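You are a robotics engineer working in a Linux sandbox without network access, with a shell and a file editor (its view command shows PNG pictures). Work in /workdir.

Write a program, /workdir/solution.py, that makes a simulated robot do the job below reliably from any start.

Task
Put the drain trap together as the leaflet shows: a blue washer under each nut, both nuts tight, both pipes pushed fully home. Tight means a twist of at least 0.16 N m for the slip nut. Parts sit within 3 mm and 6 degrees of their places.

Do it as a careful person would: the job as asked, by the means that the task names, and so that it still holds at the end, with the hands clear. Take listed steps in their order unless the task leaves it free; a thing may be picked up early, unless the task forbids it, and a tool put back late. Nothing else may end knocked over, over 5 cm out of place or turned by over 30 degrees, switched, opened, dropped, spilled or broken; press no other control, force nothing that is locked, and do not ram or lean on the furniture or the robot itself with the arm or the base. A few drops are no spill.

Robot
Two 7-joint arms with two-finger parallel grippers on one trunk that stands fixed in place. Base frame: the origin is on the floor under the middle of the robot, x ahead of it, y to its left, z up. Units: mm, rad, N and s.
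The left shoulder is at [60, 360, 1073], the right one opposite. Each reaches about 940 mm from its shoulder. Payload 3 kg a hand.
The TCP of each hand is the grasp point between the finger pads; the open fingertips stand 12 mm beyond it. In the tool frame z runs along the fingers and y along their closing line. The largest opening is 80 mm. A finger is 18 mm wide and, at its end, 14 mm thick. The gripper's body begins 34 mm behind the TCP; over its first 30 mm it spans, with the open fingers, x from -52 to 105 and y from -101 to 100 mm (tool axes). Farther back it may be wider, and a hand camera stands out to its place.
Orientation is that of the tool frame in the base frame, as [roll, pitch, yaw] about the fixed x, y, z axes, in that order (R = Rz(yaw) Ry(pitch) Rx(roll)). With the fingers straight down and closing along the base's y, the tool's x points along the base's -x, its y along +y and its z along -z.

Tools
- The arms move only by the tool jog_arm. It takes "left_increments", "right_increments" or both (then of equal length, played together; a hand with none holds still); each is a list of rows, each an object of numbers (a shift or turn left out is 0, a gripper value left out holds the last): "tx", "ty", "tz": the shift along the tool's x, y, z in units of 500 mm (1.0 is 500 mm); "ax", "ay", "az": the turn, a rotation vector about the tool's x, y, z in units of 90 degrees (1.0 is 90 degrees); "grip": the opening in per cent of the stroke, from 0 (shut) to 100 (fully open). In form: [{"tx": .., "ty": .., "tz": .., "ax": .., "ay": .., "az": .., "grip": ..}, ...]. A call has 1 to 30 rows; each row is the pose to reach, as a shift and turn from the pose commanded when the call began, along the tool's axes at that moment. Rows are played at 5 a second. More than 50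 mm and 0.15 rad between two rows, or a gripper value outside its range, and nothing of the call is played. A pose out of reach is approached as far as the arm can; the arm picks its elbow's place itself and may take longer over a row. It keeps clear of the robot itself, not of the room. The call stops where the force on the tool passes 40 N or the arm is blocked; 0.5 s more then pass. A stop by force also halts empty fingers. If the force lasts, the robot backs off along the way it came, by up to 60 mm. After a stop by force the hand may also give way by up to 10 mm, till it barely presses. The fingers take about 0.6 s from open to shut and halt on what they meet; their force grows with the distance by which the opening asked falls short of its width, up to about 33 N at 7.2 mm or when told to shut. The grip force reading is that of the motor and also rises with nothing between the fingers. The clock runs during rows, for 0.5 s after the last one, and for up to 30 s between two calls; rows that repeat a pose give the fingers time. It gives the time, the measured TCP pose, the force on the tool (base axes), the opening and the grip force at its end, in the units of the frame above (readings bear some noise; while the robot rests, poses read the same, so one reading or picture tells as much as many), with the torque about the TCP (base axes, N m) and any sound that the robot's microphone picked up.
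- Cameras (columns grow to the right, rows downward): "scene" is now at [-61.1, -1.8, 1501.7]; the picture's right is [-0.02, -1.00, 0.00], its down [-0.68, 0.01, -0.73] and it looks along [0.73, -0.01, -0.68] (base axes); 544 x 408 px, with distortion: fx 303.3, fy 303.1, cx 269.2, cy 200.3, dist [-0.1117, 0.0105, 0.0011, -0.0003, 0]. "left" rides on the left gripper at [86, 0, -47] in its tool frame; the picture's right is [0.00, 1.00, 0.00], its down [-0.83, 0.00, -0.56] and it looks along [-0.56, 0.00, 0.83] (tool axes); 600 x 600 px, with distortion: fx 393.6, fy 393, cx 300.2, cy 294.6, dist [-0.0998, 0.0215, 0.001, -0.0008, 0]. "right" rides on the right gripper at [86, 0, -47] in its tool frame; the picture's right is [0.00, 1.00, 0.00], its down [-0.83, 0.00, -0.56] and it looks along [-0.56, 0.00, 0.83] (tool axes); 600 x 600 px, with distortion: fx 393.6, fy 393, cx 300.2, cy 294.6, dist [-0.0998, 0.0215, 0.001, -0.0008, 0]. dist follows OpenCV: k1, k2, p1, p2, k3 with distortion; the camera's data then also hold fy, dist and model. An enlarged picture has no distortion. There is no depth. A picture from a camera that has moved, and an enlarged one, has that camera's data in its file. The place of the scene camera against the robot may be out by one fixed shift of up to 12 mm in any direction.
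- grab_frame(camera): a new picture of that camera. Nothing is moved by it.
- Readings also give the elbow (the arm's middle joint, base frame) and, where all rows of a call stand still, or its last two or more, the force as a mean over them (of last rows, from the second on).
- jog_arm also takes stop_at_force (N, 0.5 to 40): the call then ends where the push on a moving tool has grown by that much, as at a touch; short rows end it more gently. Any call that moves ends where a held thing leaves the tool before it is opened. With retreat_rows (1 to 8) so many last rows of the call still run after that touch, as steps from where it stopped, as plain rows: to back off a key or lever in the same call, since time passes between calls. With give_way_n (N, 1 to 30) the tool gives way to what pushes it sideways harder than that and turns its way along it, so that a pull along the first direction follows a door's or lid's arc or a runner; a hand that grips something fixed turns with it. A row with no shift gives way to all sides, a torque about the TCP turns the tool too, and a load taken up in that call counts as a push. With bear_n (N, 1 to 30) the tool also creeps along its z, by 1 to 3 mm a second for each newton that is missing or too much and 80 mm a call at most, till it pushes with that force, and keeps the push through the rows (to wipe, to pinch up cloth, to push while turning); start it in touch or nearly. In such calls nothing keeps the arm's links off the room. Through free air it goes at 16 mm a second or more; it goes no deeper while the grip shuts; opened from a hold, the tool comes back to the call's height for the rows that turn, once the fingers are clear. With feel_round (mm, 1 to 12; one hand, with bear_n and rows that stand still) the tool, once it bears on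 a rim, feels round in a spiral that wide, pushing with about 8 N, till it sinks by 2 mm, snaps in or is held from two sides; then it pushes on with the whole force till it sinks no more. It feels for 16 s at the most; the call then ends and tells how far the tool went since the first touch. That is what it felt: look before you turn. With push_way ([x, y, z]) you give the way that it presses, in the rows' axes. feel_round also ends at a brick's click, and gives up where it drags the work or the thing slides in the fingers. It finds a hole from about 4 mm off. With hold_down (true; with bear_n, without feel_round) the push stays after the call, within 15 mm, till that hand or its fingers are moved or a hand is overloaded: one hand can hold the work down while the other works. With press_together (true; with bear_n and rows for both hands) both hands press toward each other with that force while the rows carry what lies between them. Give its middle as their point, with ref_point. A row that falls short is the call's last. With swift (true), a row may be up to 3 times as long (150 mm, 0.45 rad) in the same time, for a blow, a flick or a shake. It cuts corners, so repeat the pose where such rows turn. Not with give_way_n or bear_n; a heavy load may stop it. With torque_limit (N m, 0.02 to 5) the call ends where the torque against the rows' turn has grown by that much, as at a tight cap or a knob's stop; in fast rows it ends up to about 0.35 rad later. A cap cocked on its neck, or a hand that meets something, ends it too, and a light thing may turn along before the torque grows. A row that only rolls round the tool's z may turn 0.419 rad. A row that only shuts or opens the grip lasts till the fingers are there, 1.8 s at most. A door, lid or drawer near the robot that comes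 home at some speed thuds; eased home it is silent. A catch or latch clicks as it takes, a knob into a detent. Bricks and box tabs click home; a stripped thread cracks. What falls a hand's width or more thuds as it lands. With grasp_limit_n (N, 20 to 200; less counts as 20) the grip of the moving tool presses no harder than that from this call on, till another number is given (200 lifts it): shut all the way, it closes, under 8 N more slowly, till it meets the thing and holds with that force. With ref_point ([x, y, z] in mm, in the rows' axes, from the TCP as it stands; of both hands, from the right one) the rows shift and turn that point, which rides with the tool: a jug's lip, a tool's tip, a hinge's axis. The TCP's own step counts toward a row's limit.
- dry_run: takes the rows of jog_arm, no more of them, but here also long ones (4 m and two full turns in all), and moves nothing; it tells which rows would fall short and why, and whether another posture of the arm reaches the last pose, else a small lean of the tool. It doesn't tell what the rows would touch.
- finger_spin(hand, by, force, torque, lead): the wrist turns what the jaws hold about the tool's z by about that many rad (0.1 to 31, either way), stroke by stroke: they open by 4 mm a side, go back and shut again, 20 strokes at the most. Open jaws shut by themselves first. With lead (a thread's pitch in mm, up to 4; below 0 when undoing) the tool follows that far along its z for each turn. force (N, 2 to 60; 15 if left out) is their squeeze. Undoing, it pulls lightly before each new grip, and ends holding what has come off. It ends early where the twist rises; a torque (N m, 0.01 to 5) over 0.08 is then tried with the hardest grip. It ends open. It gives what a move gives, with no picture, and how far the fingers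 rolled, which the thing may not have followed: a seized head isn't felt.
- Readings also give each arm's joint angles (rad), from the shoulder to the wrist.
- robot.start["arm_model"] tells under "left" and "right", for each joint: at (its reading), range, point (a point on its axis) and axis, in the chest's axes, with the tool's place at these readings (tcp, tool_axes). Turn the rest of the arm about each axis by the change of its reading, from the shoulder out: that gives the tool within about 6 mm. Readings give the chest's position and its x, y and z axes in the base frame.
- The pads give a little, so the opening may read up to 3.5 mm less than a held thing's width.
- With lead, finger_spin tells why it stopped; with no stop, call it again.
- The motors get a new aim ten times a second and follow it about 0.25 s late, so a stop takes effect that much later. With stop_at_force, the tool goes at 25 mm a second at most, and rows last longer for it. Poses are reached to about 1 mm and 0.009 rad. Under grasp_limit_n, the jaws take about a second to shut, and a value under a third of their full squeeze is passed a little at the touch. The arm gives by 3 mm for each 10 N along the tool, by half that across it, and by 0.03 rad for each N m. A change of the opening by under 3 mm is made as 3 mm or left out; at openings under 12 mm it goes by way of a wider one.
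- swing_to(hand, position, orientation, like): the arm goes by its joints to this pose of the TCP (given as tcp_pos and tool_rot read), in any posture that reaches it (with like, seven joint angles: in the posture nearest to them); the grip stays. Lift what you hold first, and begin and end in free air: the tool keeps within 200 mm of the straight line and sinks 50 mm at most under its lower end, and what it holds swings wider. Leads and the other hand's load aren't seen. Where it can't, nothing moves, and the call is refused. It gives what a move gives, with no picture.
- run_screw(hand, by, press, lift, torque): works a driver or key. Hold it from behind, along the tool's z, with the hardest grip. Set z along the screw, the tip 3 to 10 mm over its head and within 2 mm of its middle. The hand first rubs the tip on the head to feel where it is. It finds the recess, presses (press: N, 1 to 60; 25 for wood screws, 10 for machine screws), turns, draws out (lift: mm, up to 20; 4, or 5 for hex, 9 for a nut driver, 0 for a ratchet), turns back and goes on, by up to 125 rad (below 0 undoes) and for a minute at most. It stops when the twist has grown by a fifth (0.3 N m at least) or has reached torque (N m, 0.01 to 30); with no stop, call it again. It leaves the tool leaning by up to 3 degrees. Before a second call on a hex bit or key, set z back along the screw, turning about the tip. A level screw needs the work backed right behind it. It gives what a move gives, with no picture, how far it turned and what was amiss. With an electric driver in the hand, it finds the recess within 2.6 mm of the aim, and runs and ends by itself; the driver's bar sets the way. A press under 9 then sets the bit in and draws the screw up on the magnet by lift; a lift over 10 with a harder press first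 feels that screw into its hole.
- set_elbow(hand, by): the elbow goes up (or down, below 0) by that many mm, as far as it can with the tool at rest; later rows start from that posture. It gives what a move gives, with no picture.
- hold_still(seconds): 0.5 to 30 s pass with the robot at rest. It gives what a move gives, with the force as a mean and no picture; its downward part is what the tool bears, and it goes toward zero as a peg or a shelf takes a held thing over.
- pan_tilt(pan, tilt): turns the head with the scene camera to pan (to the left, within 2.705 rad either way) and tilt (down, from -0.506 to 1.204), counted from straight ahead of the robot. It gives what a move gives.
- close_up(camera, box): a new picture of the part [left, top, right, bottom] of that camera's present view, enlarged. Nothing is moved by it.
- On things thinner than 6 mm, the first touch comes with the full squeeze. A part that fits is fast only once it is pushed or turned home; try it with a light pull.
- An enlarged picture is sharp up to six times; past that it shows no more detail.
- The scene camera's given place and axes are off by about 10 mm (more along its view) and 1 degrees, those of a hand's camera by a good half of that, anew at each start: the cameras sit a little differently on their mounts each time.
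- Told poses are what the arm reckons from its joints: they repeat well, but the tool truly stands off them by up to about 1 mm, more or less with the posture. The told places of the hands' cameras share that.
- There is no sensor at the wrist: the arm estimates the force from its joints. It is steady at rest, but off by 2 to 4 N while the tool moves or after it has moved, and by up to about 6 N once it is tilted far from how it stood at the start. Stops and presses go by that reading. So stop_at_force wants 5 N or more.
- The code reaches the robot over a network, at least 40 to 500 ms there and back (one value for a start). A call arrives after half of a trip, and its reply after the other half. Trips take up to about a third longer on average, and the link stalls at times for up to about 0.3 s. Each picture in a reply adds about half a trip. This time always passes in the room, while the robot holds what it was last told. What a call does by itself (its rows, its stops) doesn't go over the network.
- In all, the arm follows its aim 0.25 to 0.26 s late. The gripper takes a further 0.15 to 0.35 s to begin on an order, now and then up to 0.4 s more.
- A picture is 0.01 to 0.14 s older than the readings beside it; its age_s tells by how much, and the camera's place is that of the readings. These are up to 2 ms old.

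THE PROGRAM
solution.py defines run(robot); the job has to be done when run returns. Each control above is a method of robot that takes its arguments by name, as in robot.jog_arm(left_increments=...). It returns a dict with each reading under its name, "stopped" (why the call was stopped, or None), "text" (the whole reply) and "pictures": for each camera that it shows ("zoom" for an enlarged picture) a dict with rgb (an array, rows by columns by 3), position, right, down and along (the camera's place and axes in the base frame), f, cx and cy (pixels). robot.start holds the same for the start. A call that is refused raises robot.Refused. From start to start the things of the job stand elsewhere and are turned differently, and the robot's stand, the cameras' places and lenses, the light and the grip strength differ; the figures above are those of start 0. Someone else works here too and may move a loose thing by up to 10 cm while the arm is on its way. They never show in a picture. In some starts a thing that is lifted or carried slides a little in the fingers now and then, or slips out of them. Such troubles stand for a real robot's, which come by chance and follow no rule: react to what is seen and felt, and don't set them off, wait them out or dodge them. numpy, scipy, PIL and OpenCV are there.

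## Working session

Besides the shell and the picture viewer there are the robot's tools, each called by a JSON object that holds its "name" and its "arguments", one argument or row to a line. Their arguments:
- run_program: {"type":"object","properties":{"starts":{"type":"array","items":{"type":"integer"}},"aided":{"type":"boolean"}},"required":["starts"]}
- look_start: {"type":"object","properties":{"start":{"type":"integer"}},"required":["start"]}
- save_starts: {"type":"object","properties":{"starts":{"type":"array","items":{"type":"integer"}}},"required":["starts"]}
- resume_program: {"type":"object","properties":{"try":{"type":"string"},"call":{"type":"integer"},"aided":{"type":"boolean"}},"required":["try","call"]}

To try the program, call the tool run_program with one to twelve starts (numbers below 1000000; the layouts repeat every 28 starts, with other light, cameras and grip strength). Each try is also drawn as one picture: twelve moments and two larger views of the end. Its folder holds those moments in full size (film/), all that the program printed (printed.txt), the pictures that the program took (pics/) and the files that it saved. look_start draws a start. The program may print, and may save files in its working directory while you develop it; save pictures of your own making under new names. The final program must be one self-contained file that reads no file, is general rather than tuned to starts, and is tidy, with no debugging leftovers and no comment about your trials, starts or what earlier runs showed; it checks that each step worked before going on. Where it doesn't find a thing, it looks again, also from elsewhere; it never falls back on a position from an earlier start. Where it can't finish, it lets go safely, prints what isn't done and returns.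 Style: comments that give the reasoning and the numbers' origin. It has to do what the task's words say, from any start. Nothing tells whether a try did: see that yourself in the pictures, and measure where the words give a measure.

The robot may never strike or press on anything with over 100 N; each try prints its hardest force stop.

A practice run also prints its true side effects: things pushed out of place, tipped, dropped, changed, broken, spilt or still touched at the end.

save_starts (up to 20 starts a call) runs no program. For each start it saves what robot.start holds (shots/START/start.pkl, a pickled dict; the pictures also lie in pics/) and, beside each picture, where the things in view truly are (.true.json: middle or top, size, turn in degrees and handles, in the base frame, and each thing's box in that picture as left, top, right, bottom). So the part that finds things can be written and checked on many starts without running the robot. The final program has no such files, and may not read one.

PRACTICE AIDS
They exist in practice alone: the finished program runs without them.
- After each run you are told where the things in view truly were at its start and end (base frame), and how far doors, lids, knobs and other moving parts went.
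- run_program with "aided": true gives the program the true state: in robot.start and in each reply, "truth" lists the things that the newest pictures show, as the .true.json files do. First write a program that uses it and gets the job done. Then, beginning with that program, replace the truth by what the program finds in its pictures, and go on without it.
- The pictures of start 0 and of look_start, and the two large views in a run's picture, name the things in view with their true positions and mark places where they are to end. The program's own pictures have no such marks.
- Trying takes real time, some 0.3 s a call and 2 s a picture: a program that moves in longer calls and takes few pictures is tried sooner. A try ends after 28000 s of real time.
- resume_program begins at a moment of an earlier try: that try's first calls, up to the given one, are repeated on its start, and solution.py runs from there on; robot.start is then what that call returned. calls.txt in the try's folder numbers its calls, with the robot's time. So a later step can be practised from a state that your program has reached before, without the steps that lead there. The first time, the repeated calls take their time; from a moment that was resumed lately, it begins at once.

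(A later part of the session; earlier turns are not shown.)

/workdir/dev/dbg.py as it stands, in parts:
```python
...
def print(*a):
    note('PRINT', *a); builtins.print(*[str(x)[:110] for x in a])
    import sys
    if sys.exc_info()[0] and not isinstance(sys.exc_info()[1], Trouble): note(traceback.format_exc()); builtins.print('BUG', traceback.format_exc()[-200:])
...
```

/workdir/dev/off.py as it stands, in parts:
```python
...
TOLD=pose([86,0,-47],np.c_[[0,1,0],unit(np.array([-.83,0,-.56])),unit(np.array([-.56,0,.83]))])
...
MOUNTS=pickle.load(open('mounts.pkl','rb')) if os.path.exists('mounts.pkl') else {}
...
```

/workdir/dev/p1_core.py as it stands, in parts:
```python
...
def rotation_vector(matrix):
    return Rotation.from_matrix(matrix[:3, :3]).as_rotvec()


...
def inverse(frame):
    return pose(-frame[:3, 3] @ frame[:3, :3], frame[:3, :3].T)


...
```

```bash
cd /workdir/dev; sed -n 1,340p p6_job.py
```

```text
# ---------------------------------------------------------------------------
# The job
# ---------------------------------------------------------------------------

# The leaflet's steps. Of a pair the low mouth goes first, while the hand still clears the high one.
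# The elbow turns freely in its mouth, so its direction is checked when all else is done.
STEPS = [("fit", BLUE_WASHER, "low"), ("fit", BLUE_WASHER, "high"),
         ("fit", NUT, "low"), ("tighten", NUT, "low"), ("fit", NUT, "high"), ("tighten", NUT, "high"),
         ("fit", TAILPIECE, "high"), ("fit", ELBOW, "low"), ("fit", RED_WASHER, "high"), ("align", ELBOW, "low")]
ATTEMPTS = 10
AMPLE = 10.0  # mm of room round the hand; a fitted pipe may lean by half of that
SQUEEZE = 14.0  # mm by which the fingers are told to close past a part: their full force
TOUCH = 7.0  # N: just over the force reading's error in motion
PUSH = 11.0  # N: with the stop's delay about 15, and a pipe begins to slide in the fingers at 25
TWIST = 0.4  # N m: the 0.16 that is asked for, and room for the reading's error of 0.2


class Load:
    """A part in a hand. hold is the tool's pose in the part's frame, home where the part can be put down."""

    def __init__(self, part, arm, home):
        self.part, self.kind, self.arm, self.home = part, part.kind, arm, home
        self.found(part.frame, 0)

    def found(self, frame, share):
        self.part.frame, self.hold, self.share = frame, inverse(frame) @ self.arm.tool, share

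    def follow(self):
        self.part.frame = self.arm.tool @ inverse(self.hold)

    @property
    def skin(self):
        return carry(inverse(self.hold), self.kind.skin)

    @property
    def held(self):
        return abs(self.arm.opening - (self.kind.width - 1.5)) < 3  # the pads give by about 1.5 mm

    @property
    def dangles(self):
        """Whether it has slid until the fingertips alone keep it, past its widest place."""
        return not self.held and 3 - SQUEEZE < self.arm.opening - self.kind.width < 0


class Job:
    def __init__(self, robot):
        readings = dict(robot.start)
        self.robot, self.arms = robot, [Arm(robot, readings, hand) for hand in HANDS]
        self.scene, self.load, self.todo = None, None, list(STEPS)
        self.failures = collections.Counter()

    # Getting about

    def other(self, arm):
        return self.arms[arm is self.arms[0]]

    def park(self, arm):
        aside = pose(arm.shoulder + [400, 70 * arm.side, 40], DOWN)
        if gap(arm.aim, aside)[0] > 20:
            arm.move(*self.scene.way(arm, aside, STROKE), opening=STROKE)

    def make_room(self, arm, tool):
        """The other arm steps aside, unless it is two hands' widths away."""
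        other = self.other(arm)
        if min(arm.side * (end[1, 3] - other.aim[1, 3]) for end in (arm.aim, tool)) < 390 or self.load:
            self.park(other)

    def can_reach(self, arm, *tools):
        for tool in tools:
            self.make_room(arm, tool)
        return arm.can_follow(*tools)

    def travel(self, arm, tool, opening=None):
        self.make_room(arm, tool)
        skin = self.load.skin if self.load else None
        arm.move(*self.scene.way(arm, tool, max(opening or 0, arm.opening), skin), opening=opening)

    def rise(self, arm, height=HOVER):
        arm.move(arm.drawn_in(over(arm.aim, height)), step=13)

    # Looking

    def first_look(self):
        """Calibrate the cameras and find the bend, from well above anything on a table."""
        shots = {arm: [(self.robot.start["pictures"][arm.hand], arm.tool, arm.opening)] for arm in self.arms}
        for ahead, aside, yaw in ((620, 230, 15), (700, 330, 50), (620, 170, -10), (740, 400, 80)):
            views = []
            for arm in sorted(self.arms, key=lambda arm: arm.side * arm.aim[1, 3]):
                arm.move(pose([ahead, aside * arm.side, 1140], attitude(-yaw * arm.side)), opening=STROKE)
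            for arm in self.arms:
                shots[arm].append((arm.picture(), arm.tool, arm.opening))
                arm.calibrate([picture for picture, _, _ in shots[arm]])
                views += [arm.view(*shot) for shot in shots[arm][1:]]
            bench = find_bench(views) if len(views) > 2 else None
            if bench is not None:
                self.scene = Scene(bench)
                return views
        raise Trouble("the trap bend was not found")

    def survey(self, views=()):
        """Find the parts that are still loose, looking from more and more places until all are found."""
        views, wanted = list(views), [kind for action, kind, _ in self.todo if action == "fit"]
        # Hand poses in the bench frame. The first two, mirrored for the other hand, see all round the bend.
        places = [(-170, 200, 380, 15), (-30, 290, 340, 70), (-150, 60, 330, 0), (0, 150, 330, 90),
                  (-150, 330, 380, -20), (-300, 200, 380, 0)]
        for ahead, aside, above, yaw in places[bool(views):] if wanted else []:
            for arm in sorted(self.arms, key=lambda arm: -arm.aim[0, 3]):
                place = carry(self.scene.bench, [ahead, aside * arm.side, above])
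                self.travel(arm, arm.drawn_in(pose(place, attitude(-yaw * arm.side))), STROKE)
                views.append(arm.look())
            if len(views) > 2:
                self.scene.loose = [Part(*found) for found in find_parts(views, self.scene, wanted)]
                if len(self.scene.loose) == len(wanted):
                    break

    def measure(self, views, parts, doubt, tilt):
        """Refit some parts as one body that may be out by doubt (mm) and tilt (degrees).

        Returns the share of its outline that is seen, or 0 if it isn't there.
        """
        kind, before = parts[0].kind, parts[0].frame
        model = outline(parts, self.scene.parts + ([self.load.part] if self.load else []))
        frame = search(views[-1], model, [before], grid(span(doubt, 1), span(doubt, 1), span(2, 2)), 3.0)
        loose = 3 * [min(doubt, 2)] + [tilt, tilt, 0 if kind.symmetric else tilt]
        frame, share = fit(views, model, frame, loose, pivot=kind.middle)
        if share < CONFIRMED:
            return 0
        for part in parts:
            part.frame = frame @ inverse(before) @ part.frame
        return share

    def look_at_mouth(self, view, which):
        """The bend has some play in its cradle. It keeps its height, of which one picture is unsure by 2 mm."""
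        scene, stack = self.scene, self.scene.stacks[which]
        if not self.measure([view], stack, 5, 0):
            return False
        scene.levels.append(stack[0].frame[2, 3] - MOUTH_HEIGHTS[which])
        scene.bench[2, 3] = np.mean(scene.levels)
        for part in stack:
            part.frame = shifted(part.frame, Z * (scene.bench[2, 3] - scene.levels[-1]))
        return True

    def check_ends(self, view, part, share):
        """From afar, a part that has fallen over can be taken the wrong way round."""
        frame, part.frame = part.frame, part.frame @ part.kind.swap
        if self.measure([view], [part], 6, 4) > share + 0.02:
            raise Askew(f"the {part.kind.name} lies the other way round")
        part.frame = frame

    def look_at_load(self):
        """Measure the hold anew."""
        load, view = self.load, self.load.arm.look()
        if not load.held:
            raise Trouble(f"the {load.kind.name} is not in the fingers")
        load.follow()
        frame, share = find_in_hand(view, load.arm.tool, load.part, self.scene)
        if share < 0.7 * CONFIRMED:
            raise Trouble(f"the {load.kind.name} is not seen in the fingers")
        load.found(frame, share)
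        return view

    def held_the_right_way(self):
        """Look at a new load. Only from as near as this does the chamfer surely tell the elbow's ends apart."""
        load, view = self.load, self.look_at_load()
        if load.kind is ELBOW:
            frame, share = find_in_hand(view, load.arm.tool, Part(ELBOW, load.part.frame @ ELBOW.swap), self.scene)
            if share > load.share + 0.1:  # the nearer end's rim makes a quarter of the outline
                load.found(frame, share)
                return False
        return True

    def look_at_elbow(self, arm, elbow):
        """Let go in its mouth, the elbow tips toward its outlet by up to 4 degrees, and it turns freely."""
        view, seat, rim = arm.look(), self.scene.seat(ELBOW, "low"), SOCKET * Z
        frames = [seat @ turned(pose(), about(Z, self.swing(elbow) + more) @ about(Y, tip), rim)
                  for more in span(30, 1) for tip in (1, 3.5)]
        elbow.frame = search(view, outline([elbow], self.scene.parts), frames, grid(*3 * [span(1.5, 1.5)]), 3.0)
        return self.measure([view], [elbow], 1, 3)

    def swing(self, elbow):
        """By how many degrees the outlet points aside."""
        outlet = (inverse(self.scene.seat(ELBOW, "low")) @ elbow.frame)[:3, 0]
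        return np.degrees(np.arctan2(outlet[1], outlet[0]))

    def seated(self, part, which):
        """Whether a part sits as it should when let go: a nut on top of its thread, the others home."""
        off, pipe = inverse(self.scene.seat(part.kind, which)) @ part.frame, part.kind in PIPES.values()
        aside = np.hypot(*carry(off, SOCKET * Z * pipe)[:2])
        above = off[2, 3] - (NUT_SEATS - NUT_RESTS) * (part.kind is NUT)
        # The pipes lean by up to 4 degrees in their mouths. A washer that hangs on its rim leans by nearly 4.
        return angle(off[:3, 2], Z) < (7 if pipe else 2.5) and aside < 4 and -12 < above < 2.5

    # Handling

    def choose_grasp(self, parts, which):
        """The best grasp that the arm can follow; if possible one that needs no hand-over."""
        kind = parts[0].kind
        for part in parts:
            self.scene.level(part)
        for plan in (grasps, any_grasps):
            for grasp in plan(self.scene, self.arms, parts, which)[:40]:
                onward = [] if grasp.goal is None else [shifted(grasp.goal, (ENTRY[kind] + 20) * Z), grasp.goal]
                if self.can_reach(grasp.arm, over(grasp.tool), grasp.tool, over(grasp.tool), *onward):
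                    return grasp
        raise Trouble(f"no grasp reaches the {kind.name}")

    def take(self, parts, which):
        """Get one of some like parts into a hand, with a firm hold that suits the mouth."""
        kind, grasp = parts[0].kind, self.choose_grasp(parts, which)
        self.pick(grasp.part, which, grasp.arm, grasp.tool, grasp.opening)
        hold = self.load.hold
        if not self.held_the_right_way() or grasp.goal is None:
            if not any(self.hand_over(which) for _ in range(ATTEMPTS)):
                raise Trouble(f"the {kind.name} could not be brought into a fitting hold")
        elif (hold - self.load.hold)[:3, 3] @ hold[:3, 2] > 0.4 * kind.height:
            self.put_back()
            raise Askew(f"the {kind.name} has slid to the fingertips")

    def pick(self, part, which, arm, tool, opening):
        """Come down on a part, measuring it twice on the way since someone may move it, and lift it."""
        kind, hold = part.kind, inverse(part.frame) @ tool
        self.travel(arm, over(tool), opening)
        for height in (20, None):
            view = arm.look()
            share = self.measure([view], [part], 10 if height else 6, 4)
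            if height and part.fallen:
                self.check_ends(view, part, share)
            if not share:
                raise Trouble(f"the {kind.name} is no longer where it was seen")
            self.scene.level(part)
            if height:
                arm.move(over(part.frame @ hold, height), step=10)
        if kind not in PIPES.values() and self.seated(part, which):
            raise Askew(f"from near by, the {kind.name} sits right after all")
        tool = part.frame @ hold
        for _ in range(16):  # on the trap, the fingers have to shut above what the part lies on
            if self.scene.from_trap(carry(tool, finger_points(kind.width - 2))).min() < 1:
                tool = shifted(tool, Z / 4)
        if arm.feel(tool, TOUCH, 5) and gap(arm.tool, tool)[0] > np.clip(kind.height / 3, 3, 6):
            raise Trouble(f"the fingers met something beside the {kind.name}")
        arm.grip(kind.width - SQUEEZE)
        load = Load(part, arm, self.scene.free_place() if part.fallen else part.frame)
        if not load.held:
            raise Trouble(f"the fingers did not close on the {kind.name}")
        self.load = load
        self.scene.loose.remove(part)
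        if not self.lift():
            raise Askew(f"the {kind.name} is on its thread already")

    def lift(self):
        """Raise the load. A nut that has caught a thread brings the bend along; it is then set down again."""
        load, arm, scene, start = self.load, self.load.arm, self.scene, self.load.arm.aim
        load.follow()
        threads = [which for which, stack in scene.stacks.items() if stack[0] in scene.under(load.part)
                   and load.kind is NUT and angle(load.part.frame[:3, 2], Z) < 15]
        arm.move(arm.drawn_in(shifted(start, HOVER * Z)), step=13)  # straight up, off a peg or a mouth
        load.follow()
        if not threads or self.look_at_mouth(arm.look(), threads[0]):
            return True
        arm.feel(start, PUSH)
        self.release()
        load.part.frame = shifted(scene.seat(NUT, threads[0]), Z * (NUT_SEATS - NUT_RESTS))
        return False

    def hand_over(self, which):
        """Pass the load to the other hand. True if that one can then fit it."""
        load, kind, giver = self.load, self.load.kind, self.load.arm
        taker, opening, behind = self.other(giver), kind.width + 2 * PLAY, pose(-130 * Z)
        self.park(taker)
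        choices = (onward_holds(self.scene, taker, giver, kind, which, more) for more in range(4))
        plans = ((frame, hold, more) for more, choice in enumerate(choices)
                 for hold in choice[apart(kind, load.hold, choice)][:24]
                 for frame in meetings(self.scene, giver, load.hold, taker, hold)[:6])
        for frame, hold, more in plans:
            if giver.can_follow(frame @ load.hold):
                if gap(giver.aim, frame @ load.hold)[0] > 100:  # it may still stand in the taker's way
                    self.travel(giver, frame @ load.hold)
                if taker.can_follow(frame @ hold @ behind, frame @ hold):
                    break
        else:
            raise Trouble(f"the other hand can't take the {kind.name} over")
        self.travel(giver, frame @ load.hold)
        try:
            taker.move(*self.scene.way(taker, frame @ hold @ behind, STROKE), opening=opening)
            self.look_at_load()
            if not apart(kind, load.hold, hold, 2)[0]:
                raise Trouble(f"the {kind.name} has slid too far to be handed over")
            taker.move(load.part.frame @ hold @ pose(-40 * Z), step=18)
            if taker.feel(load.part.frame @ hold, PUSH, 5):
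                raise Trouble(f"the second hand met something beside the {kind.name}")
            taker.grip(kind.width - SQUEEZE)
            taken = Load(load.part, taker, self.scene.free_place())
            if not taken.held:
                raise Trouble(f"the second hand did not close on the {kind.name}")
            self.load = taken
        finally:
            spare = self.other(self.load.arm)
            spare.grip(opening)
            spare.move(spare.aim @ behind, step=18)
        return self.held_the_right_way() and not more

    def release(self):
        load, self.load = self.load, None
        load.follow()
        self.scene.loose.append(load.part)
        opening = load.kind.width + PLAY  # and wider as far as there is room, or a flange may catch
        while (opening + PLAY <= min(load.kind.width + 4 * PLAY, STROKE)
               and self.scene.room(load.arm, [over(load.arm.aim, 3)], opening + PLAY, [load.part])[0] > 0):
            opening += PLAY
        load.arm.grip(opening)
        self.rise(load.arm)

    def put_back(self):
        """Set the load down at its home or, if the hold doesn't allow that, as flat as it can on a free place."""
        load, arm, scene = self.load, self.load.arm, self.scene
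        tools = [frame @ load.hold for frame in stances(load.kind, load.home)]
        each = costs(scene, arm, tools, load.kind.width + PLAY, scene.fitted)
        tools = [tools[each.argmin()]] if each.min() < np.inf else []
        body = np.r_[load.skin, finger_points(STROKE), HAND + 5 * Z]
        leaning = [pose(axes=attitude(0, lean)) for lean in (0, 15, -20, -40)]
        for tool in sorted(leaning, key=lambda tool: np.ptp(carry(tool, load.skin)[:, 2])):
            tool = shifted(tool, -carry(tool, body)[:, 2].min() * Z)
            tools.append(scene.free_place(carry(tool, body)) @ tool)
        tool = next((tool for tool in tools if self.can_reach(arm, over(tool), tool)), tools[0])
        self.travel(arm, over(tool))
        arm.feel(shifted(tool, -2 * Z), TOUCH)
        self.release()

    def let_go(self):
        """Whatever went wrong, end with both hands empty and off the work."""
        if self.load and (self.load.dangles or (self.load.held and self.lift())):
            self.put_back()
        self.load = None
        for arm in self.arms:
            if arm.aim[2, 3] < self.scene.bench[2, 3] + 300:
                arm.grip(min(arm.opening + 10, STROKE))
                self.rise(arm)

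    def lower(self, which):
        """Bring the load over its mouth, line the two up in the same pictures, and lower it until it stops."""
```

```bash
cd /workdir/dev; sed -n 341,700p p6_job.py; cat x_cam.py; cat off.py
```

```text
        load, kind, arm, scene = self.load, self.load.kind, self.load.arm, self.scene

        def tool(height):
            return shifted(scene.seat(kind, which), height * Z) @ spin @ load.hold

        def height(points):
            return (carry(arm.tool, points)[..., 2] - scene.seat(kind, which)[2, 3]).min()

        for _, spin in goals(scene, arm, kind, which, load.hold, 4):
            if self.can_reach(arm, arm.drawn_in(tool(ENTRY[kind] + 40)), tool(0)):
                break
        else:
            raise Trouble(f"the {kind.name} can't be fitted the way it is held")
        self.travel(arm, arm.drawn_in(tool(ENTRY[kind] + 40)))
        doubts = 0
        for then in (20, 4):
            view, base = self.look_at_load(), scene.base(kind, which)
            if view.shows(view.project(carry(base[-1].frame, base[-1].kind.skin[-12:]))).mean() > 0.5:
                seen = self.measure([view], base, 5, 2) if kind is RED_WASHER else self.look_at_mouth(view, which)
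                doubts += not seen
            if doubts == 2:
                if base[-1].kind is BLUE_WASHER:
                    self.unfit(which)
                raise Trouble(f"the {which} mouth does not look as it should")
            arm.move(arm.drawn_in(tool(ENTRY[kind] + then)), step=10)
        start = ENTRY[kind] + 2
        for nudge in [0 * X] + list(1.2 * spokes(5)[[0, 2, 4, 1, 3]]):
            self.look_at_load()
            arm.move(shifted(tool(start), nudge), step=5)
            arm.feel(shifted(tool(-18), nudge), PUSH if kind in PIPES.values() else TOUCH, 2)
            left = height(inverse(load.hold)[:3, 3])
            if kind in (BLUE_WASHER, RED_WASHER):  # the fingertips stop on the rim, and it drops the rest of the way
                left = min(left, height(finger_points(arm.opening)) - ENTRY[kind])
            if left < 2.4 + (NUT_SEATS - NUT_RESTS) * (kind is NUT):
                return
            # A nut is barely lifted, in case it has caught its thread after all.
            start = min(start, left + 2) if kind is NUT else ENTRY[kind] + 5
            arm.move(shifted(arm.aim, Z * (start - height(inverse(load.hold)[:3, 3]))), step=8)
        raise Trouble(f"the {kind.name} does not go down at the {which} mouth")

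    def slide_home(self, washer, which):
        """A washer that hangs on the rim offers little to grip, but a push at its high side slides it in."""
        scene, kind = self.scene, washer.kind
        downhill = unit(washer.frame[:3, 2] * [1, 1, 0])

        def tool(hold, past=None):
            """Round the washer, or so many mm past its seat, with the fingertips 3 mm over the rim."""
            seat = scene.seat(kind, which)
            past = downhill @ (washer.middle - seat[:3, 3]) if past is None else past
            return shifted(seat @ hold, past * downhill + 4.5 * Z)

        ways = [(cost + costs(scene, arm, [tool(spin @ hold)], kind.width + 2 * PLAY, [washer])[0], arm, spin @ hold)
                for arm in self.arms for hold, cost in holds(kind) for spin in spun(pose())
                if abs(tool(spin @ hold)[:3, 1] @ downhill) > 0.99]
        for cost, arm, hold in sorted(ways, key=first_item):
            if cost < np.inf and self.can_reach(arm, over(tool(hold)), tool(hold)):
                break
        else:
            return
        self.travel(arm, over(tool(hold)), kind.width + PLAY)
        for height in (25, 12):
            view = arm.look()
            if not self.measure([view], [washer], 4, 4):
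                raise Trouble(f"the {kind.name} is no longer where it was seen")
            self.look_at_mouth(view, which)
            arm.move(over(tool(hold), height), step=10)
        arm.feel(tool(hold), TOUCH)
        arm.feel(tool(hold, PLAY / 2 + 0.5), TOUCH, 1)  # it has half a millimetre of play in its recess
        arm.move(tool(hold, 0), step=2)
        self.rise(arm)
        view = arm.look()
        for frame in (scene.seat(kind, which), washer.frame):
            washer.frame = frame
            if self.measure([view], [washer], 3, 6) > 0.8:  # the two poses share much of their outline
                return
        raise Trouble(f"the {kind.name} did not slide home at the {which} mouth")

    # Parts behind the bend, where no hand can get at them

    def when_due(self, ring):
        """The scene around a ring when its turn comes: the red washer's comes when both pipes are in."""
        scene = copy.copy(self.scene)
        scene.loose = [part for part in scene.loose if part is not ring]
        if ring.kind is RED_WASHER:
            scene.loose, scene.stacks = [], {which: scene.stacks[which] + [Part(kind, scene.seat(kind, which))]
                                             for which, kind in PIPES.items()}
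        elif self.load:  # a borrowed pipe goes back to its place
            scene.loose.append(Part(self.load.kind, self.load.home))
        return scene

    def reachable(self, ring, which, spare, shift=0):
        """Whether a hand will get at a ring, so shifted, with some mm to spare."""
        self.scene.level(ring)
        scene, there = self.when_due(ring), Part(ring.kind, shifted(ring.frame, shift))
        plan, under = any_grasps if ring.fallen else grasps, scene.under(there)
        return any(scene.room(grasp.arm, [grasp.tool, over(grasp.tool)], grasp.opening, under).min() > spare
                   for grasp in plan(scene, self.arms, [there], which))

    def plan_rake(self, ring, which):
        """The shortest clear pull after which the ring can be grasped, and the tool's pose for it."""
        load, skin = self.load, carry(ring.frame, ring.kind.skin)
        shifts = grid([0, -25, -60], load.arm.side * np.arange(0, 250, 30), [0]) @ self.scene.bench[:3, :3].T
        for shift in sorted(shifts, key=np.linalg.norm)[1:]:
            pull = shift + 15 * unit(shift)  # the ring trails the pipe
            if (self.scene.distance(skin + np.linspace(0.1, 1, 15)[:, None, None] * pull, [ring]).min() > 3
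                    and self.reachable(ring, which, AMPLE, shift)):
                tool = rake_pose(self.scene, load.arm, load.kind, load.hold, ring, pull)
                if tool is not None and load.arm.can_follow(over(tool, 25), tool, shifted(tool, pull)):
                    return tool, pull
        return None, None

    def rake(self, ring, which):
        """Draw a ring into reach with the pipe that is in the hand."""
        load, arm = self.load, self.load.arm
        for _ in range(3):
            tool, shift = (None, None) if self.reachable(ring, which, AMPLE - 2) else self.plan_rake(ring, which)
            if tool is None:
                return
            pipe = shifted(tool @ inverse(load.hold), -ring.middle)
            self.travel(arm, shifted(tool, 25 * Z))
            self.measure([self.look_at_load()], [ring], 6, 0)
            tool = shifted(pipe, ring.middle) @ load.hold
            arm.move(shifted(tool, 10 * Z), step=8)
            arm.feel(shifted(tool, -Z), TOUCH, 2)
            start = arm.aim
            arm.feel(shifted(start, shift), PUSH, 5)
            along = np.linspace(0, 1.1, 80)[:, None] * (arm.aim - start)[:3, 3]
            arm.move(shifted(arm.aim, 30 * Z), step=10)
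            view = self.look_at_load()
            shifts = (along[:, None] + span(9, 1.5)[:, None] * np.cross(Z, unit(shift))).reshape(-1, 3)
            before, ring.frame = ring.frame, search(view, ring.kind.edges, [ring.frame], shifts, 3.0)
            if not self.measure([view], [ring], 3, 0):
                ring.frame = before

    # The steps

    def fit(self, kind, which):
        """Bring a part of this kind to its seat. One that already lies at that mouth is dealt with first."""
        scene = self.scene
        parts = [part for part in scene.loose if part.kind is kind]
        if not parts:
            raise Trouble(f"no {kind.name} was found")
        parts = [part for part in parts if scene.base(kind, which)[-1].distance(part.middle) < 25] or parts
        if kind is BLUE_WASHER and scene.stacks[which][0] in scene.under(parts[0]):
            for _ in range(3):
                if not self.seated(parts[0], which) and angle(parts[0].frame[:3, 2], Z) < 25:
                    self.slide_home(parts[0], which)
        part = next((part for part in parts if self.seated(part, which)), None)
        if part is None:
            if kind not in PIPES.values() and not any(self.reachable(part, which, 0) for part in parts):
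                self.fetch(parts[0], which)
            self.take(parts, which)
            for ring in list(scene.loose):
                if kind in PIPES.values() and ring.kind is RED_WASHER:
                    self.rake(ring, "high")
            part = self.insert(which)
        if kind in (BLUE_WASHER, NUT):
            part.frame = shifted(scene.seat(kind, which), Z * (NUT_SEATS - NUT_RESTS) * (kind is NUT))
        scene.loose.remove(part)
        scene.stacks[which].append(part)

    def unfit(self, which):
        """Count the last part at a mouth as loose again."""
        self.scene.loose.append(self.scene.stacks[which].pop())
        self.todo.insert(0, ("fit", self.scene.loose[-1].kind, which))

    def insert(self, which):
        """Set the load on its mouth, let go, and see that it sits."""
        part, kind, arm = self.load.part, self.load.kind, self.load.arm
        self.lower(which)
        self.release()
        if not (self.look_at_elbow(arm, part) if kind is ELBOW else self.measure([arm.look()], [part], 3, 4)):
            raise Trouble(f"the {kind.name} did not stay at the {which} mouth")
        if not self.seated(part, which):
            raise Askew(f"the {kind.name} does not sit right at the {which} mouth")
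        return part

    def fetch(self, ring, which):
        """Borrow the pipe on the ring's side of the bend to rake it out."""
        scene = self.scene
        side = "high" if carry(inverse(scene.bench), ring.middle)[1] > MOUTH_SPACING / 4 else "low"
        fitted = scene.stacks[side][-1].kind is PIPES[side]
        if fitted:  # it has to come out again for that
            self.unfit(side)
        pipes = [part for part in scene.loose if part.kind is PIPES[side]]
        if pipes:
            self.take(pipes, side)
            self.rake(ring, which)
            if fitted:
                self.insert(side)
                raise Askew(f"the {ring.kind.name} had to be fetched with the {PIPES[side].name}")
            self.put_back()

    def tighten(self, kind, which):
        """Screw the nut down stroke by stroke, until two fresh grips in a row stall at the twist."""
        scene, nut, travel = self.scene, self.scene.stacks[which][-1], NUT_SEATS - NUT_RESTS

        def tool(spin, height):
            return scene.seat(kind, which) @ pose(height * Z, about(Z, first - spin)) @ hold

        def arc(start, end, pace):
            return [tool(*at) for at in np.linspace(start, end, int(abs(end[0] - start[0]) / pace) + 2)[1:]]

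        for _, arm, hold, first, most in strokes(scene, self.arms, which)[:25]:
            if self.can_reach(arm, over(tool(0, travel)), *arc((0, travel), (most, 0), 20)):
                break
        else:
            raise Trouble(f"no hand can turn the nut at the {which} mouth")
        height = (nut.frame - scene.seat(kind, which))[2, 3]
        self.travel(arm, over(tool(0, height)), kind.width + PLAY)
        for then in (20, 12):
            if not self.look_at_mouth(arm.look(), which):
                self.unfit(which)
                raise Trouble(f"the nut is not seen on the {which} mouth")
            arm.move(over(tool(0, height), then), step=10)
        arm.feel(tool(0, height), TOUCH, 5)
        fall, spin, stalls = travel / (360 * NUT_TURNS), 0, 0
        left = height / fall
        while stalls < 2 and left > -540:
            # The twist rises within the thread's last 15 degrees; from there on it goes slowly, not to overshoot.
            sweep, pace = (min(most, left - 20), 7.5) if left > 35 else (min(most, 50), 2)
            back = arc((spin, height), (0, height - 0.5), 20)  # that half millimetre presses it onto the thread
            arm.play(arm.rows([arm.aim] + back, kind.width + PLAY) + arm.rows(back[-1:]) + arm.rows(back[-1:], 0),
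                     swift=True)
            if abs(arm.opening - kind.width) > 4:
                raise Trouble(f"the fingers did not close on the nut at the {which} mouth")
            turn = arc((0, height - 0.5), (sweep, max(left - sweep, 0) * fall - 0.5), pace)
            stopped = arm.play(arm.rows(turn), torque_limit=TWIST)
            spin = gap(arm.tool, back[-1])[1]
            stalls = stalls + 1 if stopped and spin < 15 else 0  # the bend's play and the pads' give make up 8
            left -= spin
            height = max(left, 0) * fall
            nut.frame = shifted(scene.seat(kind, which), height * Z)
        arm.grip(kind.width + PLAY)
        self.rise(arm)
        self.measure([arm.look()], [nut], 2, 3)
        height = (nut.frame - scene.seat(kind, which))[2, 3]
        nut.frame = shifted(scene.seat(kind, which), Z * np.clip(height, 0, travel) * (height > 2.5))
        if stalls < 2 or height > 2.5:
            raise Trouble(f"the nut at the {which} mouth is not down and tight")

    def align(self, kind, which):
        """See that the outlet points straight away from the bend, and turn the elbow if it doesn't."""
        scene, elbow = self.scene, self.scene.stacks[which][-1]
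        opening = kind.width + 3 * PLAY
        ways = [(cost + costs(scene, arm, [elbow.frame @ hold], opening, [elbow])[0], arm, hold)
                for arm in self.arms for hold, cost in holds(kind)]
        cost, arm, hold = min(ways, key=first_item)
        if cost == np.inf:
            raise Trouble("no hand can turn the elbow")
        self.travel(arm, over(elbow.frame @ hold), opening)
        for _ in range(4):
            if not self.look_at_elbow(arm, elbow):
                raise Trouble("the elbow is not seen in its mouth")
            swing = self.swing(elbow)
            if abs(swing) < 1.2:  # the outlet's end is then within 2 mm of its place
                return
            arm.move(over(elbow.frame @ hold, 30), step=10)
            arm.feel(elbow.frame @ hold, TOUCH, 5)
            arm.grip(kind.width - 4)
            elbow.frame = turned(elbow.frame, about(Z, -swing), scene.seat(kind, which)[:3, 3])
            arm.move(elbow.frame @ hold, step=3)
            arm.grip(opening)
            self.rise(arm)
        raise Trouble("the elbow does not stay in line")

    def attempt(self):
        """Do the next step. After a trouble the hands let go and all loose parts are looked for anew."""
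        lost = False
        while self.failures[self.todo[0]] < ATTEMPTS:
            action, kind, which = step = self.todo[0]
            try:
                if lost:
                    self.let_go()
                    self.survey()
                getattr(self, action)(kind, which)
                return self.todo.remove(step)
            except Exception as trouble:  # also a call that is refused, or a fit that breaks down
                print(trouble)
                self.failures[step] += 1
                lost = not isinstance(trouble, Askew)
        raise Trouble(f"{ATTEMPTS} attempts failed")

    def run(self):
        try:
            self.survey(self.first_look())
            while self.todo:
                self.attempt()
        except Exception as trouble:
            print(f"Giving up: {trouble}")
        try:
            if self.scene:
                self.let_go()
                for arm in self.arms:
                    self.park(arm)
        except (Trouble, self.robot.Refused) as trouble:
            print(f"The hands may not be clear: {trouble}")
        for action, kind, which in self.todo:
            print(f"Not done: {action} the {kind.name} at the {which} mouth")
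        if not self.todo:
            print("The trap is together.")


def run(robot):
    Job(robot).run()
# practice only: much worse cameras than given
_SP=[dict(gain=(.78,1,1.22),blur=1.0),dict(gain=(.55,.5,.42),noise=3),dict(gain=(1.45,1.4,1.35)),dict(noise=8,gain=(1.2,1,.75)),dict(blur=1.5),dict(gain=(.6,.75,.62),noise=4,blur=.8)]
_init=Job.__init__
def _xinit(self,robot):
    rng=np.random.default_rng(int(robot.start['pictures']['left']['rgb'].astype(int).sum())); _init(self,robot)
    for arm in self.arms:
        arm.sp,arm.rng=_SP[rng.integers(len(_SP))],rng
        arm.mount=arm.told_mount=arm.told_mount@pose(6*unit(rng.standard_normal(3)),about(unit(rng.standard_normal(3)),1.5))
        robot.start['pictures'][arm.hand]=_spoil(robot.start['pictures'][arm.hand],rng,**arm.sp); print(arm.hand[0],arm.sp)
Job.__init__=_xinit
def _spoil(p,rng,gain=(1,1,1),blur=0,noise=0):
    a=p['rgb'].astype('f4')
    if blur: a=cv2.GaussianBlur(a,(0,0),blur)
    return dict(p,rgb=np.clip(a*np.array(gain)+noise*rng.standard_normal(a.shape)+.5,0,255).astype('u1'))
_picture=Arm.picture
Arm.picture=lambda self:_spoil(_picture(self),self.rng,**self.sp)
# offline views from the pictures of a clean run
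import json,glob,sys,os,time
exec(''.join(open(f).read() for f in ('p1_core.py','p2_parts.py','p3_find.py','p4_arms.py','p5_plan.py','p6_job.py')))
np.set_printoptions(precision=2,suppress=True,linewidth=200)
TOLD=pose([86,0,-47],np.c_[[0,1,0],unit(np.array([-.83,0,-.56])),unit(np.array([-.56,0,.83]))])
def load(f):
    p=json.load(open(f)); p['rgb']=np.ascontiguousarray(cv2.imread(f[:-4]+'png')[...,::-1]); p['hand']=f.split('_')[-1][:-5]; return p
def files(run): return [f for f in sorted(glob.glob(f'../runs/{run}/pics/*.json')) if 'true' not in f and 'scene' not in f and 'zoom' not in f]
import pickle
MOUNTS=pickle.load(open('mounts.pkl','rb')) if os.path.exists('mounts.pkl') else {}
def truth(s):
    T={}
    for f in glob.glob(f'../shots/{s%28}/pics/*.true.json'):
        for t in json.load(open(f))['things']: T[(t['name'],tuple(t['centre']))]=t
    return list(T.values())
def mk(p,mount,o=79.9):
    tool=told_frame(p)@inverse(TOLD); v=View(p,tool@mount); hide_fingers(v,tool,o); return v
```

```bash
cd /workdir/dev; sed -n 1,30p ../runs/042_start122/log.txt | cut -c1-200; cat dbg.py | head -80; python3 - <<'E'
exec(open('off.py').read())
ks=list(MOUNTS); print(len(ks), ks[:4])
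D=[]
for k,m in MOUNTS.items():
    if isinstance(m,tuple): m=m[0]
    d=inverse(TOLD)@m; D.append(np.r_[d[:3,3],np.degrees(rotation_vector(d))])
    if '122' in str(k) or '119' in str(k): print(k,D[-1])
D=np.array(D); print(D.std(0),abs(D).max(0))
E
```

```text
PRINT l {'gain': (0.6, 0.75, 0.62), 'noise': 4, 'blur': 0.8}
PRINT r {'gain': (0.6, 0.75, 0.62), 'noise': 4, 'blur': 0.8}
  1 1.6 first_look/move l  [620.3, 229.7, 1139.4] y-14.8 t0.1 F [-0.7, 1.6, -0.8] T [-0.19, -0.16, -0.04] E [153.8, 339.0, 1385.0] o 80.0 0.1  
      TRUE slip washer [668.0, 125.0, 770.0] yaw -90.0 tilt 0 [766.0, 774.0]
      TRUE slip washer [668.0, -95.0, 770.0] yaw -90.0 tilt 0 [766.0, 774.0]
      TRUE flanged tailpiece [796.0, 343.0, 761.0] yaw 169.0 tilt 88 [732.0, 790.0]
      TRUE outlet elbow [813.0, -185.0, 815.0] yaw -90.0 tilt 3 [753.0, 876.0]
      TRUE flange washer [602.0, -186.0, 764.0] yaw -23.0 tilt 0 [758.0, 771.0]
      TRUE slip nut [584.0, 130.0, 764.0] yaw -87.0 tilt 31 [739.0, 788.0]
      TRUE slip nut [678.0, -195.0, 768.0] yaw -90.0 tilt 0 [758.0, 777.0]
      TRUE trap bend [793.0, 15.0, 832.0] yaw -90.0 tilt 0 [758.0, 906.0]
      TRUE trap board [743.0, 15.0, 789.0] yaw -90.0 tilt 0 [740.0, 838.0]
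  2 3.1 first_look/move r  [619.7, -230.6, 1140.2] y15.1 t0.1 F [0.2, 0.2, 0.1] T [-0.05, 0.16, 0.02] E [153.1, -339.0, 1385.0] o 80.0 0.1  
mount [ -1.35  -1.95 -12.08] [ 0.42  0.32 -0.57] 0.93
mount [-19.17  -1.34   5.32] [-0.68 -0.61  0.68] 0.48
  5 7.1 first_look/move l  [699.4, 330.4, 1139.9] y-50.0 t0.2 F [0.7, -0.5, -0.3] T [0.07, 0.08, 0.15] E [219.0, 351.9, 1358.1] o 80.0 0.1  
  6 9.0 first_look/move r  [700.4, -329.2, 1139.9] y49.9 t0.3 F [0.3, -0.1, -0.7] T [-0.1, 0.1, -0.04] E [220.9, -354.0, 1357.2] o 80.0 0.0  
mount [ -1.38  -2.   -12.13] [ 0.45  0.33 -0.57] 0.94
mount [-19.14  -0.56   5.4 ] [-0.78 -0.95  0.88] 0.49
bench [2, 3, 4, 5] (array([792.88,  12.65, 757.89]), array([ 0.  ,  0.  , -0.11]))
  9 16.2 survey/travel/move r  [762.1, -277.3, 1097.6] y70.0 t0.2 F [0.6, 0.0, 0.5] T [0.05, 0.15, -0.13] E [285.0, -340.9, 1309.0] o 80.0 0.2  
  11 19.0 survey/travel/move l  [763.7, 303.1, 1098.1] y-69.9 t0.1 F [-0.3, 0.0, -0.1] T [-0.18, 0.12, 0.11] E [285.0, 344.9, 1309.1] o 80.0 0.0  
find_parts [2, 3, 4, 5, 6, 7] 141s
     tailpiece [795.82 341.78 762.47] [0.07 1.   0.02]
     blue washer [ 651.78 -104.82  768.18] [ 0.05 -0.06  1.  ]
     blue washer [667.48 124.15 772.07] [ 0.02 -0.01  1.  ]
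     slip nut [ 676.33 -194.7   770.81] [-0. -0.  1.]
     slip nut [583.34 128.59 764.78] [-0.51  0.01  0.86]
  13 53.0 travel/make_room/park/move r  [459.9, -430.2, 1113.4] y-0.0 t0.1 F [0.7, -0.7, 0.7] T [0.16, 0.04, -0.16] E [-7.8, -354.8, 1391.9] o 80.0 0.0  
  14 56.9 survey/travel/move l  [643.1, 72.7, 1088.2] y0.2 t0.3 F [0.7, 0.8, -1.4] T [0.07, -0.04, 0.06] E [215.0, 285.0, 1350.9] o 80.0 0.2  


# ======================= development only =======================
import pickle, time, traceback, builtins
np.set_printoptions(precision=2, suppress=True, linewidth=220)
_D = dict(n=0, views=[], fits=[], t0=time.time(), truth={})
def note(*a):
    with open('log.txt', 'a') as f: builtins.print(*a, file=f)
def print(*a):
    note('PRINT', *a); builtins.print(*[str(x)[:110] for x in a])
    import sys
    if sys.exc_info()[0] and not isinstance(sys.exc_info()[1], Trouble): note(traceback.format_exc()); builtins.print('BUG', traceback.format_exc()[-200:])
_call = Arm.call
def _logged(self, control, **k):
    try: r = _call(self, control, **k)
    except Exception as e:
        note('REFUSED', control, e); raise
    _D['n'] += 1; h = self.hand; L = self.readings
    if control != 'grab_frame':
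        extra = [l[:200] for l in r['text'].split('\n') if not l.startswith(('time', 'left_', 'right_', 'chest', 'head', 'left joints', 'right joints', 'stopped'))]
        who = '/'.join(f.name for f in traceback.extract_stack()[-6:-1] if f.name not in ('play', 'run', '<module>', 'go', '_run'))
        note(' ', _D['n'], L['time'], who, h[0], {a: b for a, b in k.items() if 'incr' not in a} or '', L[h + '_tcp_pos'], 'y%.1f t%.1f' % (self.yaw(self.tool), angle(self.tool[:3, 2], -Z)), 'F', L[h + '_wrist_force'], 'T', L[h + '_wrist_torque'], 'E', L[h + '_elbow'], 'o', L[h + '_opening'], L[h + '_gripper_force'], ('STOP ' + r['stopped'][:120]) if r.get('stopped') else '', extra or '')
    for t in [t for t in r.get('truth') or [] if 'tilt' in t]:
        key = (t['name'], tuple(t['centre']), t['tilt'], t['yaw'] if 'elbow' in t['name'] else 0)
        if key not in _D['truth']:
            _D['truth'][key] = 1; note('      TRUE', t['name'], t['centre'], 'yaw', t['yaw'], 'tilt', t['tilt'], t['foot_top_z'])
    return r
Arm.call = _logged
_can = Arm.can_follow
def _can_follow(self, *c):
    ok = _can(self, *c)
    if not ok: note('   cannot follow', self.hand, c[-1][:3, 3], 'y%.0f t%.0f' % (self.yaw(c[-1]), angle(c[-1][:3, 2], -Z)), 'slack %.0f' % self.slack(c[-1]), _D.get('dry', '')[:300])
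    return ok
Arm.can_follow = _can_follow
_view = Arm.view
def _kept(self, picture, tool, opening):
    v = _view(self, picture, tool, opening); v.id = len(_D['views'])
    p = {k: x for k, x in picture.items() if k != 'rgb'}; p['jpg'] = cv2.imencode('.jpg', picture['rgb'][..., ::-1], [1, 97, cv2.IMWRITE_JPEG_SAMPLING_FACTOR, cv2.IMWRITE_JPEG_SAMPLING_FACTOR_444])[1]
    _D['views'].append((self.hand, p, tool, opening, self.mount, _D['n'])); return v
Arm.view = _kept
_fit = fit
def fit(views, model, frame, loose, *a, **k):
    out = _fit(views, model, frame, loose, *a, **k)
    names = [f.name for f in traceback.extract_stack()]
    if hasattr(views[0], 'id') and not any(n.startswith('find_') and n != 'find_in_hand' for n in names) and not ('find_in_hand' in names and _D['fits'][-1][0] == views[-1].id and _D['fits'][-1][3] >= out[1]):
        v = views[-1]; e = model(carry(inverse(out[0]), v.eye)); i = len(_D['fits'])
        _D['fits'].append((v.id, out[0], e.astype('f4'), out[1], _D.get('what')))
        note('    fit', i, 'view', v.id, _D.get('what'), out[0][:3, 3], 'd', out[0][:3, 3] - _D['before'][:3, 3], 'axis', np.degrees(out[0][:2, 2]), 'yaw %.1f' % np.degrees(np.arctan2(out[0][1, 0], out[0][0, 0])), 'share %.2f' % out[1])
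    return out
_outline = outline
def outline(parts, others):
    _D['what'] = '+'.join(p.kind.name.replace(' ', '_') for p in parts); _D['before'] = parts[0].frame; return _outline(parts, others)
_find_parts, _find_bench, _find_mount = find_parts, find_bench, find_mount
def find_parts(views, *a):
    t = time.time(); out = _find_parts(views, *a); note('find_parts', [v.id for v in views], '%.0fs' % (time.time() - t))
    for k, f in out: note('    ', k.name, carry(f, k.middle), f[:3, 2])
    return out
def find_bench(views):
    out = _find_bench(views); note('bench', [v.id for v in views], None if out is None else (out[:3, 3], np.degrees(rotation_vector(out)))); return out
def find_mount(p, told, o):
    out = _find_mount(p, told, o); note('mount', out[0][:3, 3] - told[:3, 3], np.degrees(rotation_vector(inverse(told) @ out[0])), '%.2f' % out[1]); return out
_seated = Job.seated
def _seated2(self, part, which):
    ok = _seated(self, part, which); off = inverse(self.scene.seat(part.kind, which)) @ part.frame
    if np.linalg.norm(off[:3, 3]) < 40: note('SEAT', ok, part.kind.name, which, off[:3, 3], 'tilt %.1f' % angle(off[:3, 2], Z))
    return ok
Job.seated = _seated2
_attempt = Job.attempt
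def _attempt2(self):
    step = self.todo[0]
    note('STEP', _D['n'], step[0], step[1].name, step[2], 'real %.0f' % (time.time() - _D['t0']))
    sc = self.scene
    _D.setdefault('states', {})[_D['n']] = dict(bench=sc.bench, loose=[(p.kind.name, p.frame) for p in sc.loose], stacks={w: [(p.kind.name, p.frame) for p in s] for w, s in sc.stacks.items()},
        todo=[(a, k.name, w) for a, k, w in self.todo], arms=[{k: v for k, v in a.__dict__.items() if k not in ('robot', 'readings')} for a in self.arms])
    pickle.dump(_D['states'], open('states.pkl', 'wb'))
    return _attempt(self)
Job.attempt = _attempt2
_run = run
class _Robot:
    def __init__(s, r): s._r = r
105 [0, 1, 2, 3]Traceback (most recent call last):
  File "<stdin>", line 6, in <module>
numpy._core._exceptions._UFuncNoLoopError: ufunc 'matmul' did not contain a loop with signature matching types (dtype('float64'), dtype('<U10')) -> None
```

```bash
cd /workdir/dev; python3 - <<'E'
exec(open('off.py').read())
print(type(MOUNTS[0]), MOUNTS[0].keys() if hasattr(MOUNTS[0],'keys') else MOUNTS[0])
D=[]
for k,mm in MOUNTS.items():
  for h,m in mm.items():
    if isinstance(m,tuple): m=m[0]
    seen=TOLD@inverse(m)  # finger pose as seen by the told camera
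    d=seen[:3,3]@TOLD[:3,:3]
    e=inverse(TOLD)@m
    D.append(np.r_[d,e[:3,3],np.degrees(rotation_vector(e))])
    if k in (122,119): print(k,h,D[-1])
D=np.array(D); print(D.std(0)); print(abs(D).max(0)); print(np.sort(abs(D),0)[-5:])
E
sed -n 80,120p dbg.py
```

```text
<class 'tuple'> ('039_start0', {'left': (array([[  0.  ,  -0.83,  -0.56,  83.15],
       [  1.  ,   0.  ,  -0.  ,  -0.99],
       [  0.  ,  -0.56,   0.83, -46.62],
       [  0.  ,   0.  ,   0.  ,   1.  ]]), np.float64(0.9686800894854586)), 'right': (array([[  0.  ,  -0.83,  -0.56,  86.21],
       [  1.  ,   0.  ,  -0.  ,  -1.52],
       [  0.  ,  -0.56,   0.83, -47.77],
       [  0.  ,   0.  ,   0.  ,   1.  ]]), np.float64(0.9369369369369369))})
    def __init__(s, r): s._r = r
    def __getattr__(s, n): return getattr(s._r, n)
    def dry_run(s, **k):
        _D['n'] += 1
        try: r = s._r.dry_run(**k)
        except Exception as e: _D['dry'] = 'refused ' + str(e); raise
        _D['dry'] = r['text']; return r
def run(robot):
    try: _run(_Robot(robot))
    except Exception: note(traceback.format_exc()); builtins.print('CRASH', traceback.format_exc()[-300:])
    finally:
        note('END real %.0f cpu %.0f' % (time.time() - _D['t0'], time.process_time()))
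        pickle.dump((_D['views'], _D['fits']), open('dbg.pkl', 'wb'))Traceback (most recent call last):
  File "<stdin>", line 5, in <module>
AttributeError: 'tuple' object has no attribute 'items'
```

```bash
cd /workdir/dev; python3 - <<'E'
exec(open('off.py').read())
D=[]
for k,(run,mm) in MOUNTS.items():
  for h,(m,sh) in mm.items():
    seen=TOLD@inverse(m)  # finger pose as seen by the told camera
    d=seen[:3,3]@TOLD[:3,:3]
    e=inverse(TOLD)@m
    D.append(np.r_[d,e[:3,3],np.degrees(rotation_vector(e))])
    if k in (122,119): print(k,h,D[-1])
D=np.array(D); print(D.std(0)); print(abs(D).max(0)); print(np.sort(abs(D),0)[-5:])
E
grep -n "mount" ../runs/042_start119/log.txt; grep -n -i "elbow" ../runs/042_start119/log.txt | tail -12 | cut -c1-220
```

```text
119 left [-0.97  0.04 -2.3   1.09 -0.29  2.43 -0.17 -0.01  0.14]
119 right [ 4.85 -2.96 -5.58 -4.95  2.92  5.61 -0.03  0.08  0.03]
122 left [ 2.27 -4.98  6.36 -1.77  3.86 -5.89 -0.69 -0.39 -0.2 ]
122 right [  1.    -7.39 -17.08  -1.01   7.26  17.15  -0.11  -0.11  -0.21]
[3.68 3.48 6.97 3.6  3.43 6.93 0.33 0.31 0.35]
[ 9.28  8.69 19.59  8.84  8.98 19.95  1.22  0.91  0.85]
[[ 7.78  7.66 13.79  7.3   7.28 13.47  0.94  0.76  0.71]
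 [ 8.07  7.78 14.17  7.47  7.56 14.2   0.96  0.77  0.71]
 [ 8.29  8.15 17.08  8.27  7.69 17.15  1.05  0.82  0.76]
 [ 9.13  8.22 18.33  8.72  8.04 18.37  1.06  0.84  0.81]
 [ 9.28  8.69 19.59  8.84  8.98 19.95  1.22  0.91  0.85]]
14:mount [ 3.46 -0.56  6.39] [-1.02 -0.89  0.15] 0.92
15:mount [ -3.45 -10.17   1.7 ] [-0.06  1.51 -0.42] 0.96
18:mount [ 3.46 -0.58  6.43] [-1.04 -0.88  0.14] 0.90
19:mount [-3.34 -9.99  1.84] [-0.17  1.42 -0.4 ] 0.96
163:  94 196.1 _attempt2/attempt/tighten r {'torque_limit': 0.4} [792.0, 18.7, 888.9] y48.8 t15.0 F [1.4, 0.7, -0.6] T [0.07, 0.29, 0.08] E [341.0, -227.1, 1173.0] o 58.3 28.4 STOP stopped in row 6 (right hand): the torque grew by the amount asked; the commanded pose is now the measured one 
216:  122 283.5 _attempt2/attempt/tighten r {'torque_limit': 0.4} [791.7, 18.5, 885.0] y40.7 t15.2 F [0.5, 0.0, -0.6] T [0.01, 0.18, 0.08] E [340.0, -228.0, 1176.1] o 58.1 27.5 STOP stopped in row 19 (right hand): the torque grew by the amount asked; the commanded pose is now the measured one 
219:  124 287.7 _attempt2/attempt/tighten r {'torque_limit': 0.4} [792.4, 19.0, 884.3] y73.4 t15.0 F [1.9, 0.3, -0.5] T [0.09, 0.14, 0.12] E [356.2, -243.0, 1148.1] o 59.0 27.5 STOP stopped in row 3 (right hand): the torque grew by the amount asked; the commanded pose is now the measured one 
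223:  126 291.6 _attempt2/attempt/tighten r {'torque_limit': 0.4} [792.3, 18.8, 884.5] y73.2 t15.0 F [0.2, 1.1, -0.3] T [0.17, 0.13, 0.15] E [355.0, -243.0, 1149.2] o 59.0 28.5 STOP stopped in row 3 (right hand): the torque grew by the amount asked; the commanded pose is now the measured one 
320:  178 426.7 _attempt2/attempt/tighten l {'torque_limit': 0.4} [792.0, 108.6, 910.0] y36.0 t0.2 F [0.2, 1.3, -0.3] T [-0.13, 0.22, 0.01] E [343.0, 256.2, 1199.0] o 59.0 27.6 STOP stopped in row 5 (left hand): the torque grew by the amount asked; the commanded pose is now the measured one 
325:  180 433.0 _attempt2/attempt/tighten l {'torque_limit': 0.4} [792.2, 108.9, 910.1] y32.6 t0.1 F [0.2, 0.9, 0.1] T [-0.17, 0.12, 0.04] E [343.1, 257.1, 1199.1] o 58.7 28.2 STOP stopped in row 8 (left hand): the torque grew by the amount asked; the commanded pose is now the measured one 
414:    fit 68 view 60 outlet_elbow [793.18  21.2  904.39] d [-0.15  0.1   0.12] axis [ 0.25 -0.12] yaw -85.7 share 0.96
417:      TRUE outlet elbow [796.0, -17.0, 946.0] yaw -85.0 tilt 0 [887.0, 1004.0]
418:    fit 70 view 61 outlet_elbow [793.64  21.28 888.5 ] d [0.26 0.18 0.11] axis [ 0.09 -0.21] yaw -85.7 share 0.94
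420:      TRUE outlet elbow [796.0, -18.0, 944.0] yaw -85.0 tilt 1 [885.0, 1002.0]
422:      TRUE outlet elbow [797.0, -18.0, 903.0] yaw -85.0 tilt 2 [844.0, 963.0]
424:      TRUE outlet elbow [796.0, -20.0, 902.0] yaw -85.0 tilt 4 [841.0, 964.0]
426:    fit 71 view 62 outlet_elbow [793.47  19.35 847.08] d [-0.3  -3.01 -0.09] axis [ 0.89 -2.37] yaw -86.2 share 0.82
427:SEAT True outlet elbow low [ 1.13 -0.52  1.46] tilt 2.5
456:      TRUE outlet elbow [796.0, -20.0, 903.0] yaw -86.0 tilt 4 [841.0, 964.0]
460:      TRUE outlet elbow [796.0, -20.0, 902.0] yaw -86.0 tilt 4 [841.0, 964.0]
465:STEP 269 align outlet elbow low real 1312
468:    fit 83 view 70 outlet_elbow [794.02  22.11 848.19] d [-1.27 -0.26  2.52] axis [ 0.46 -4.06] yaw -86.0 share 0.95
```

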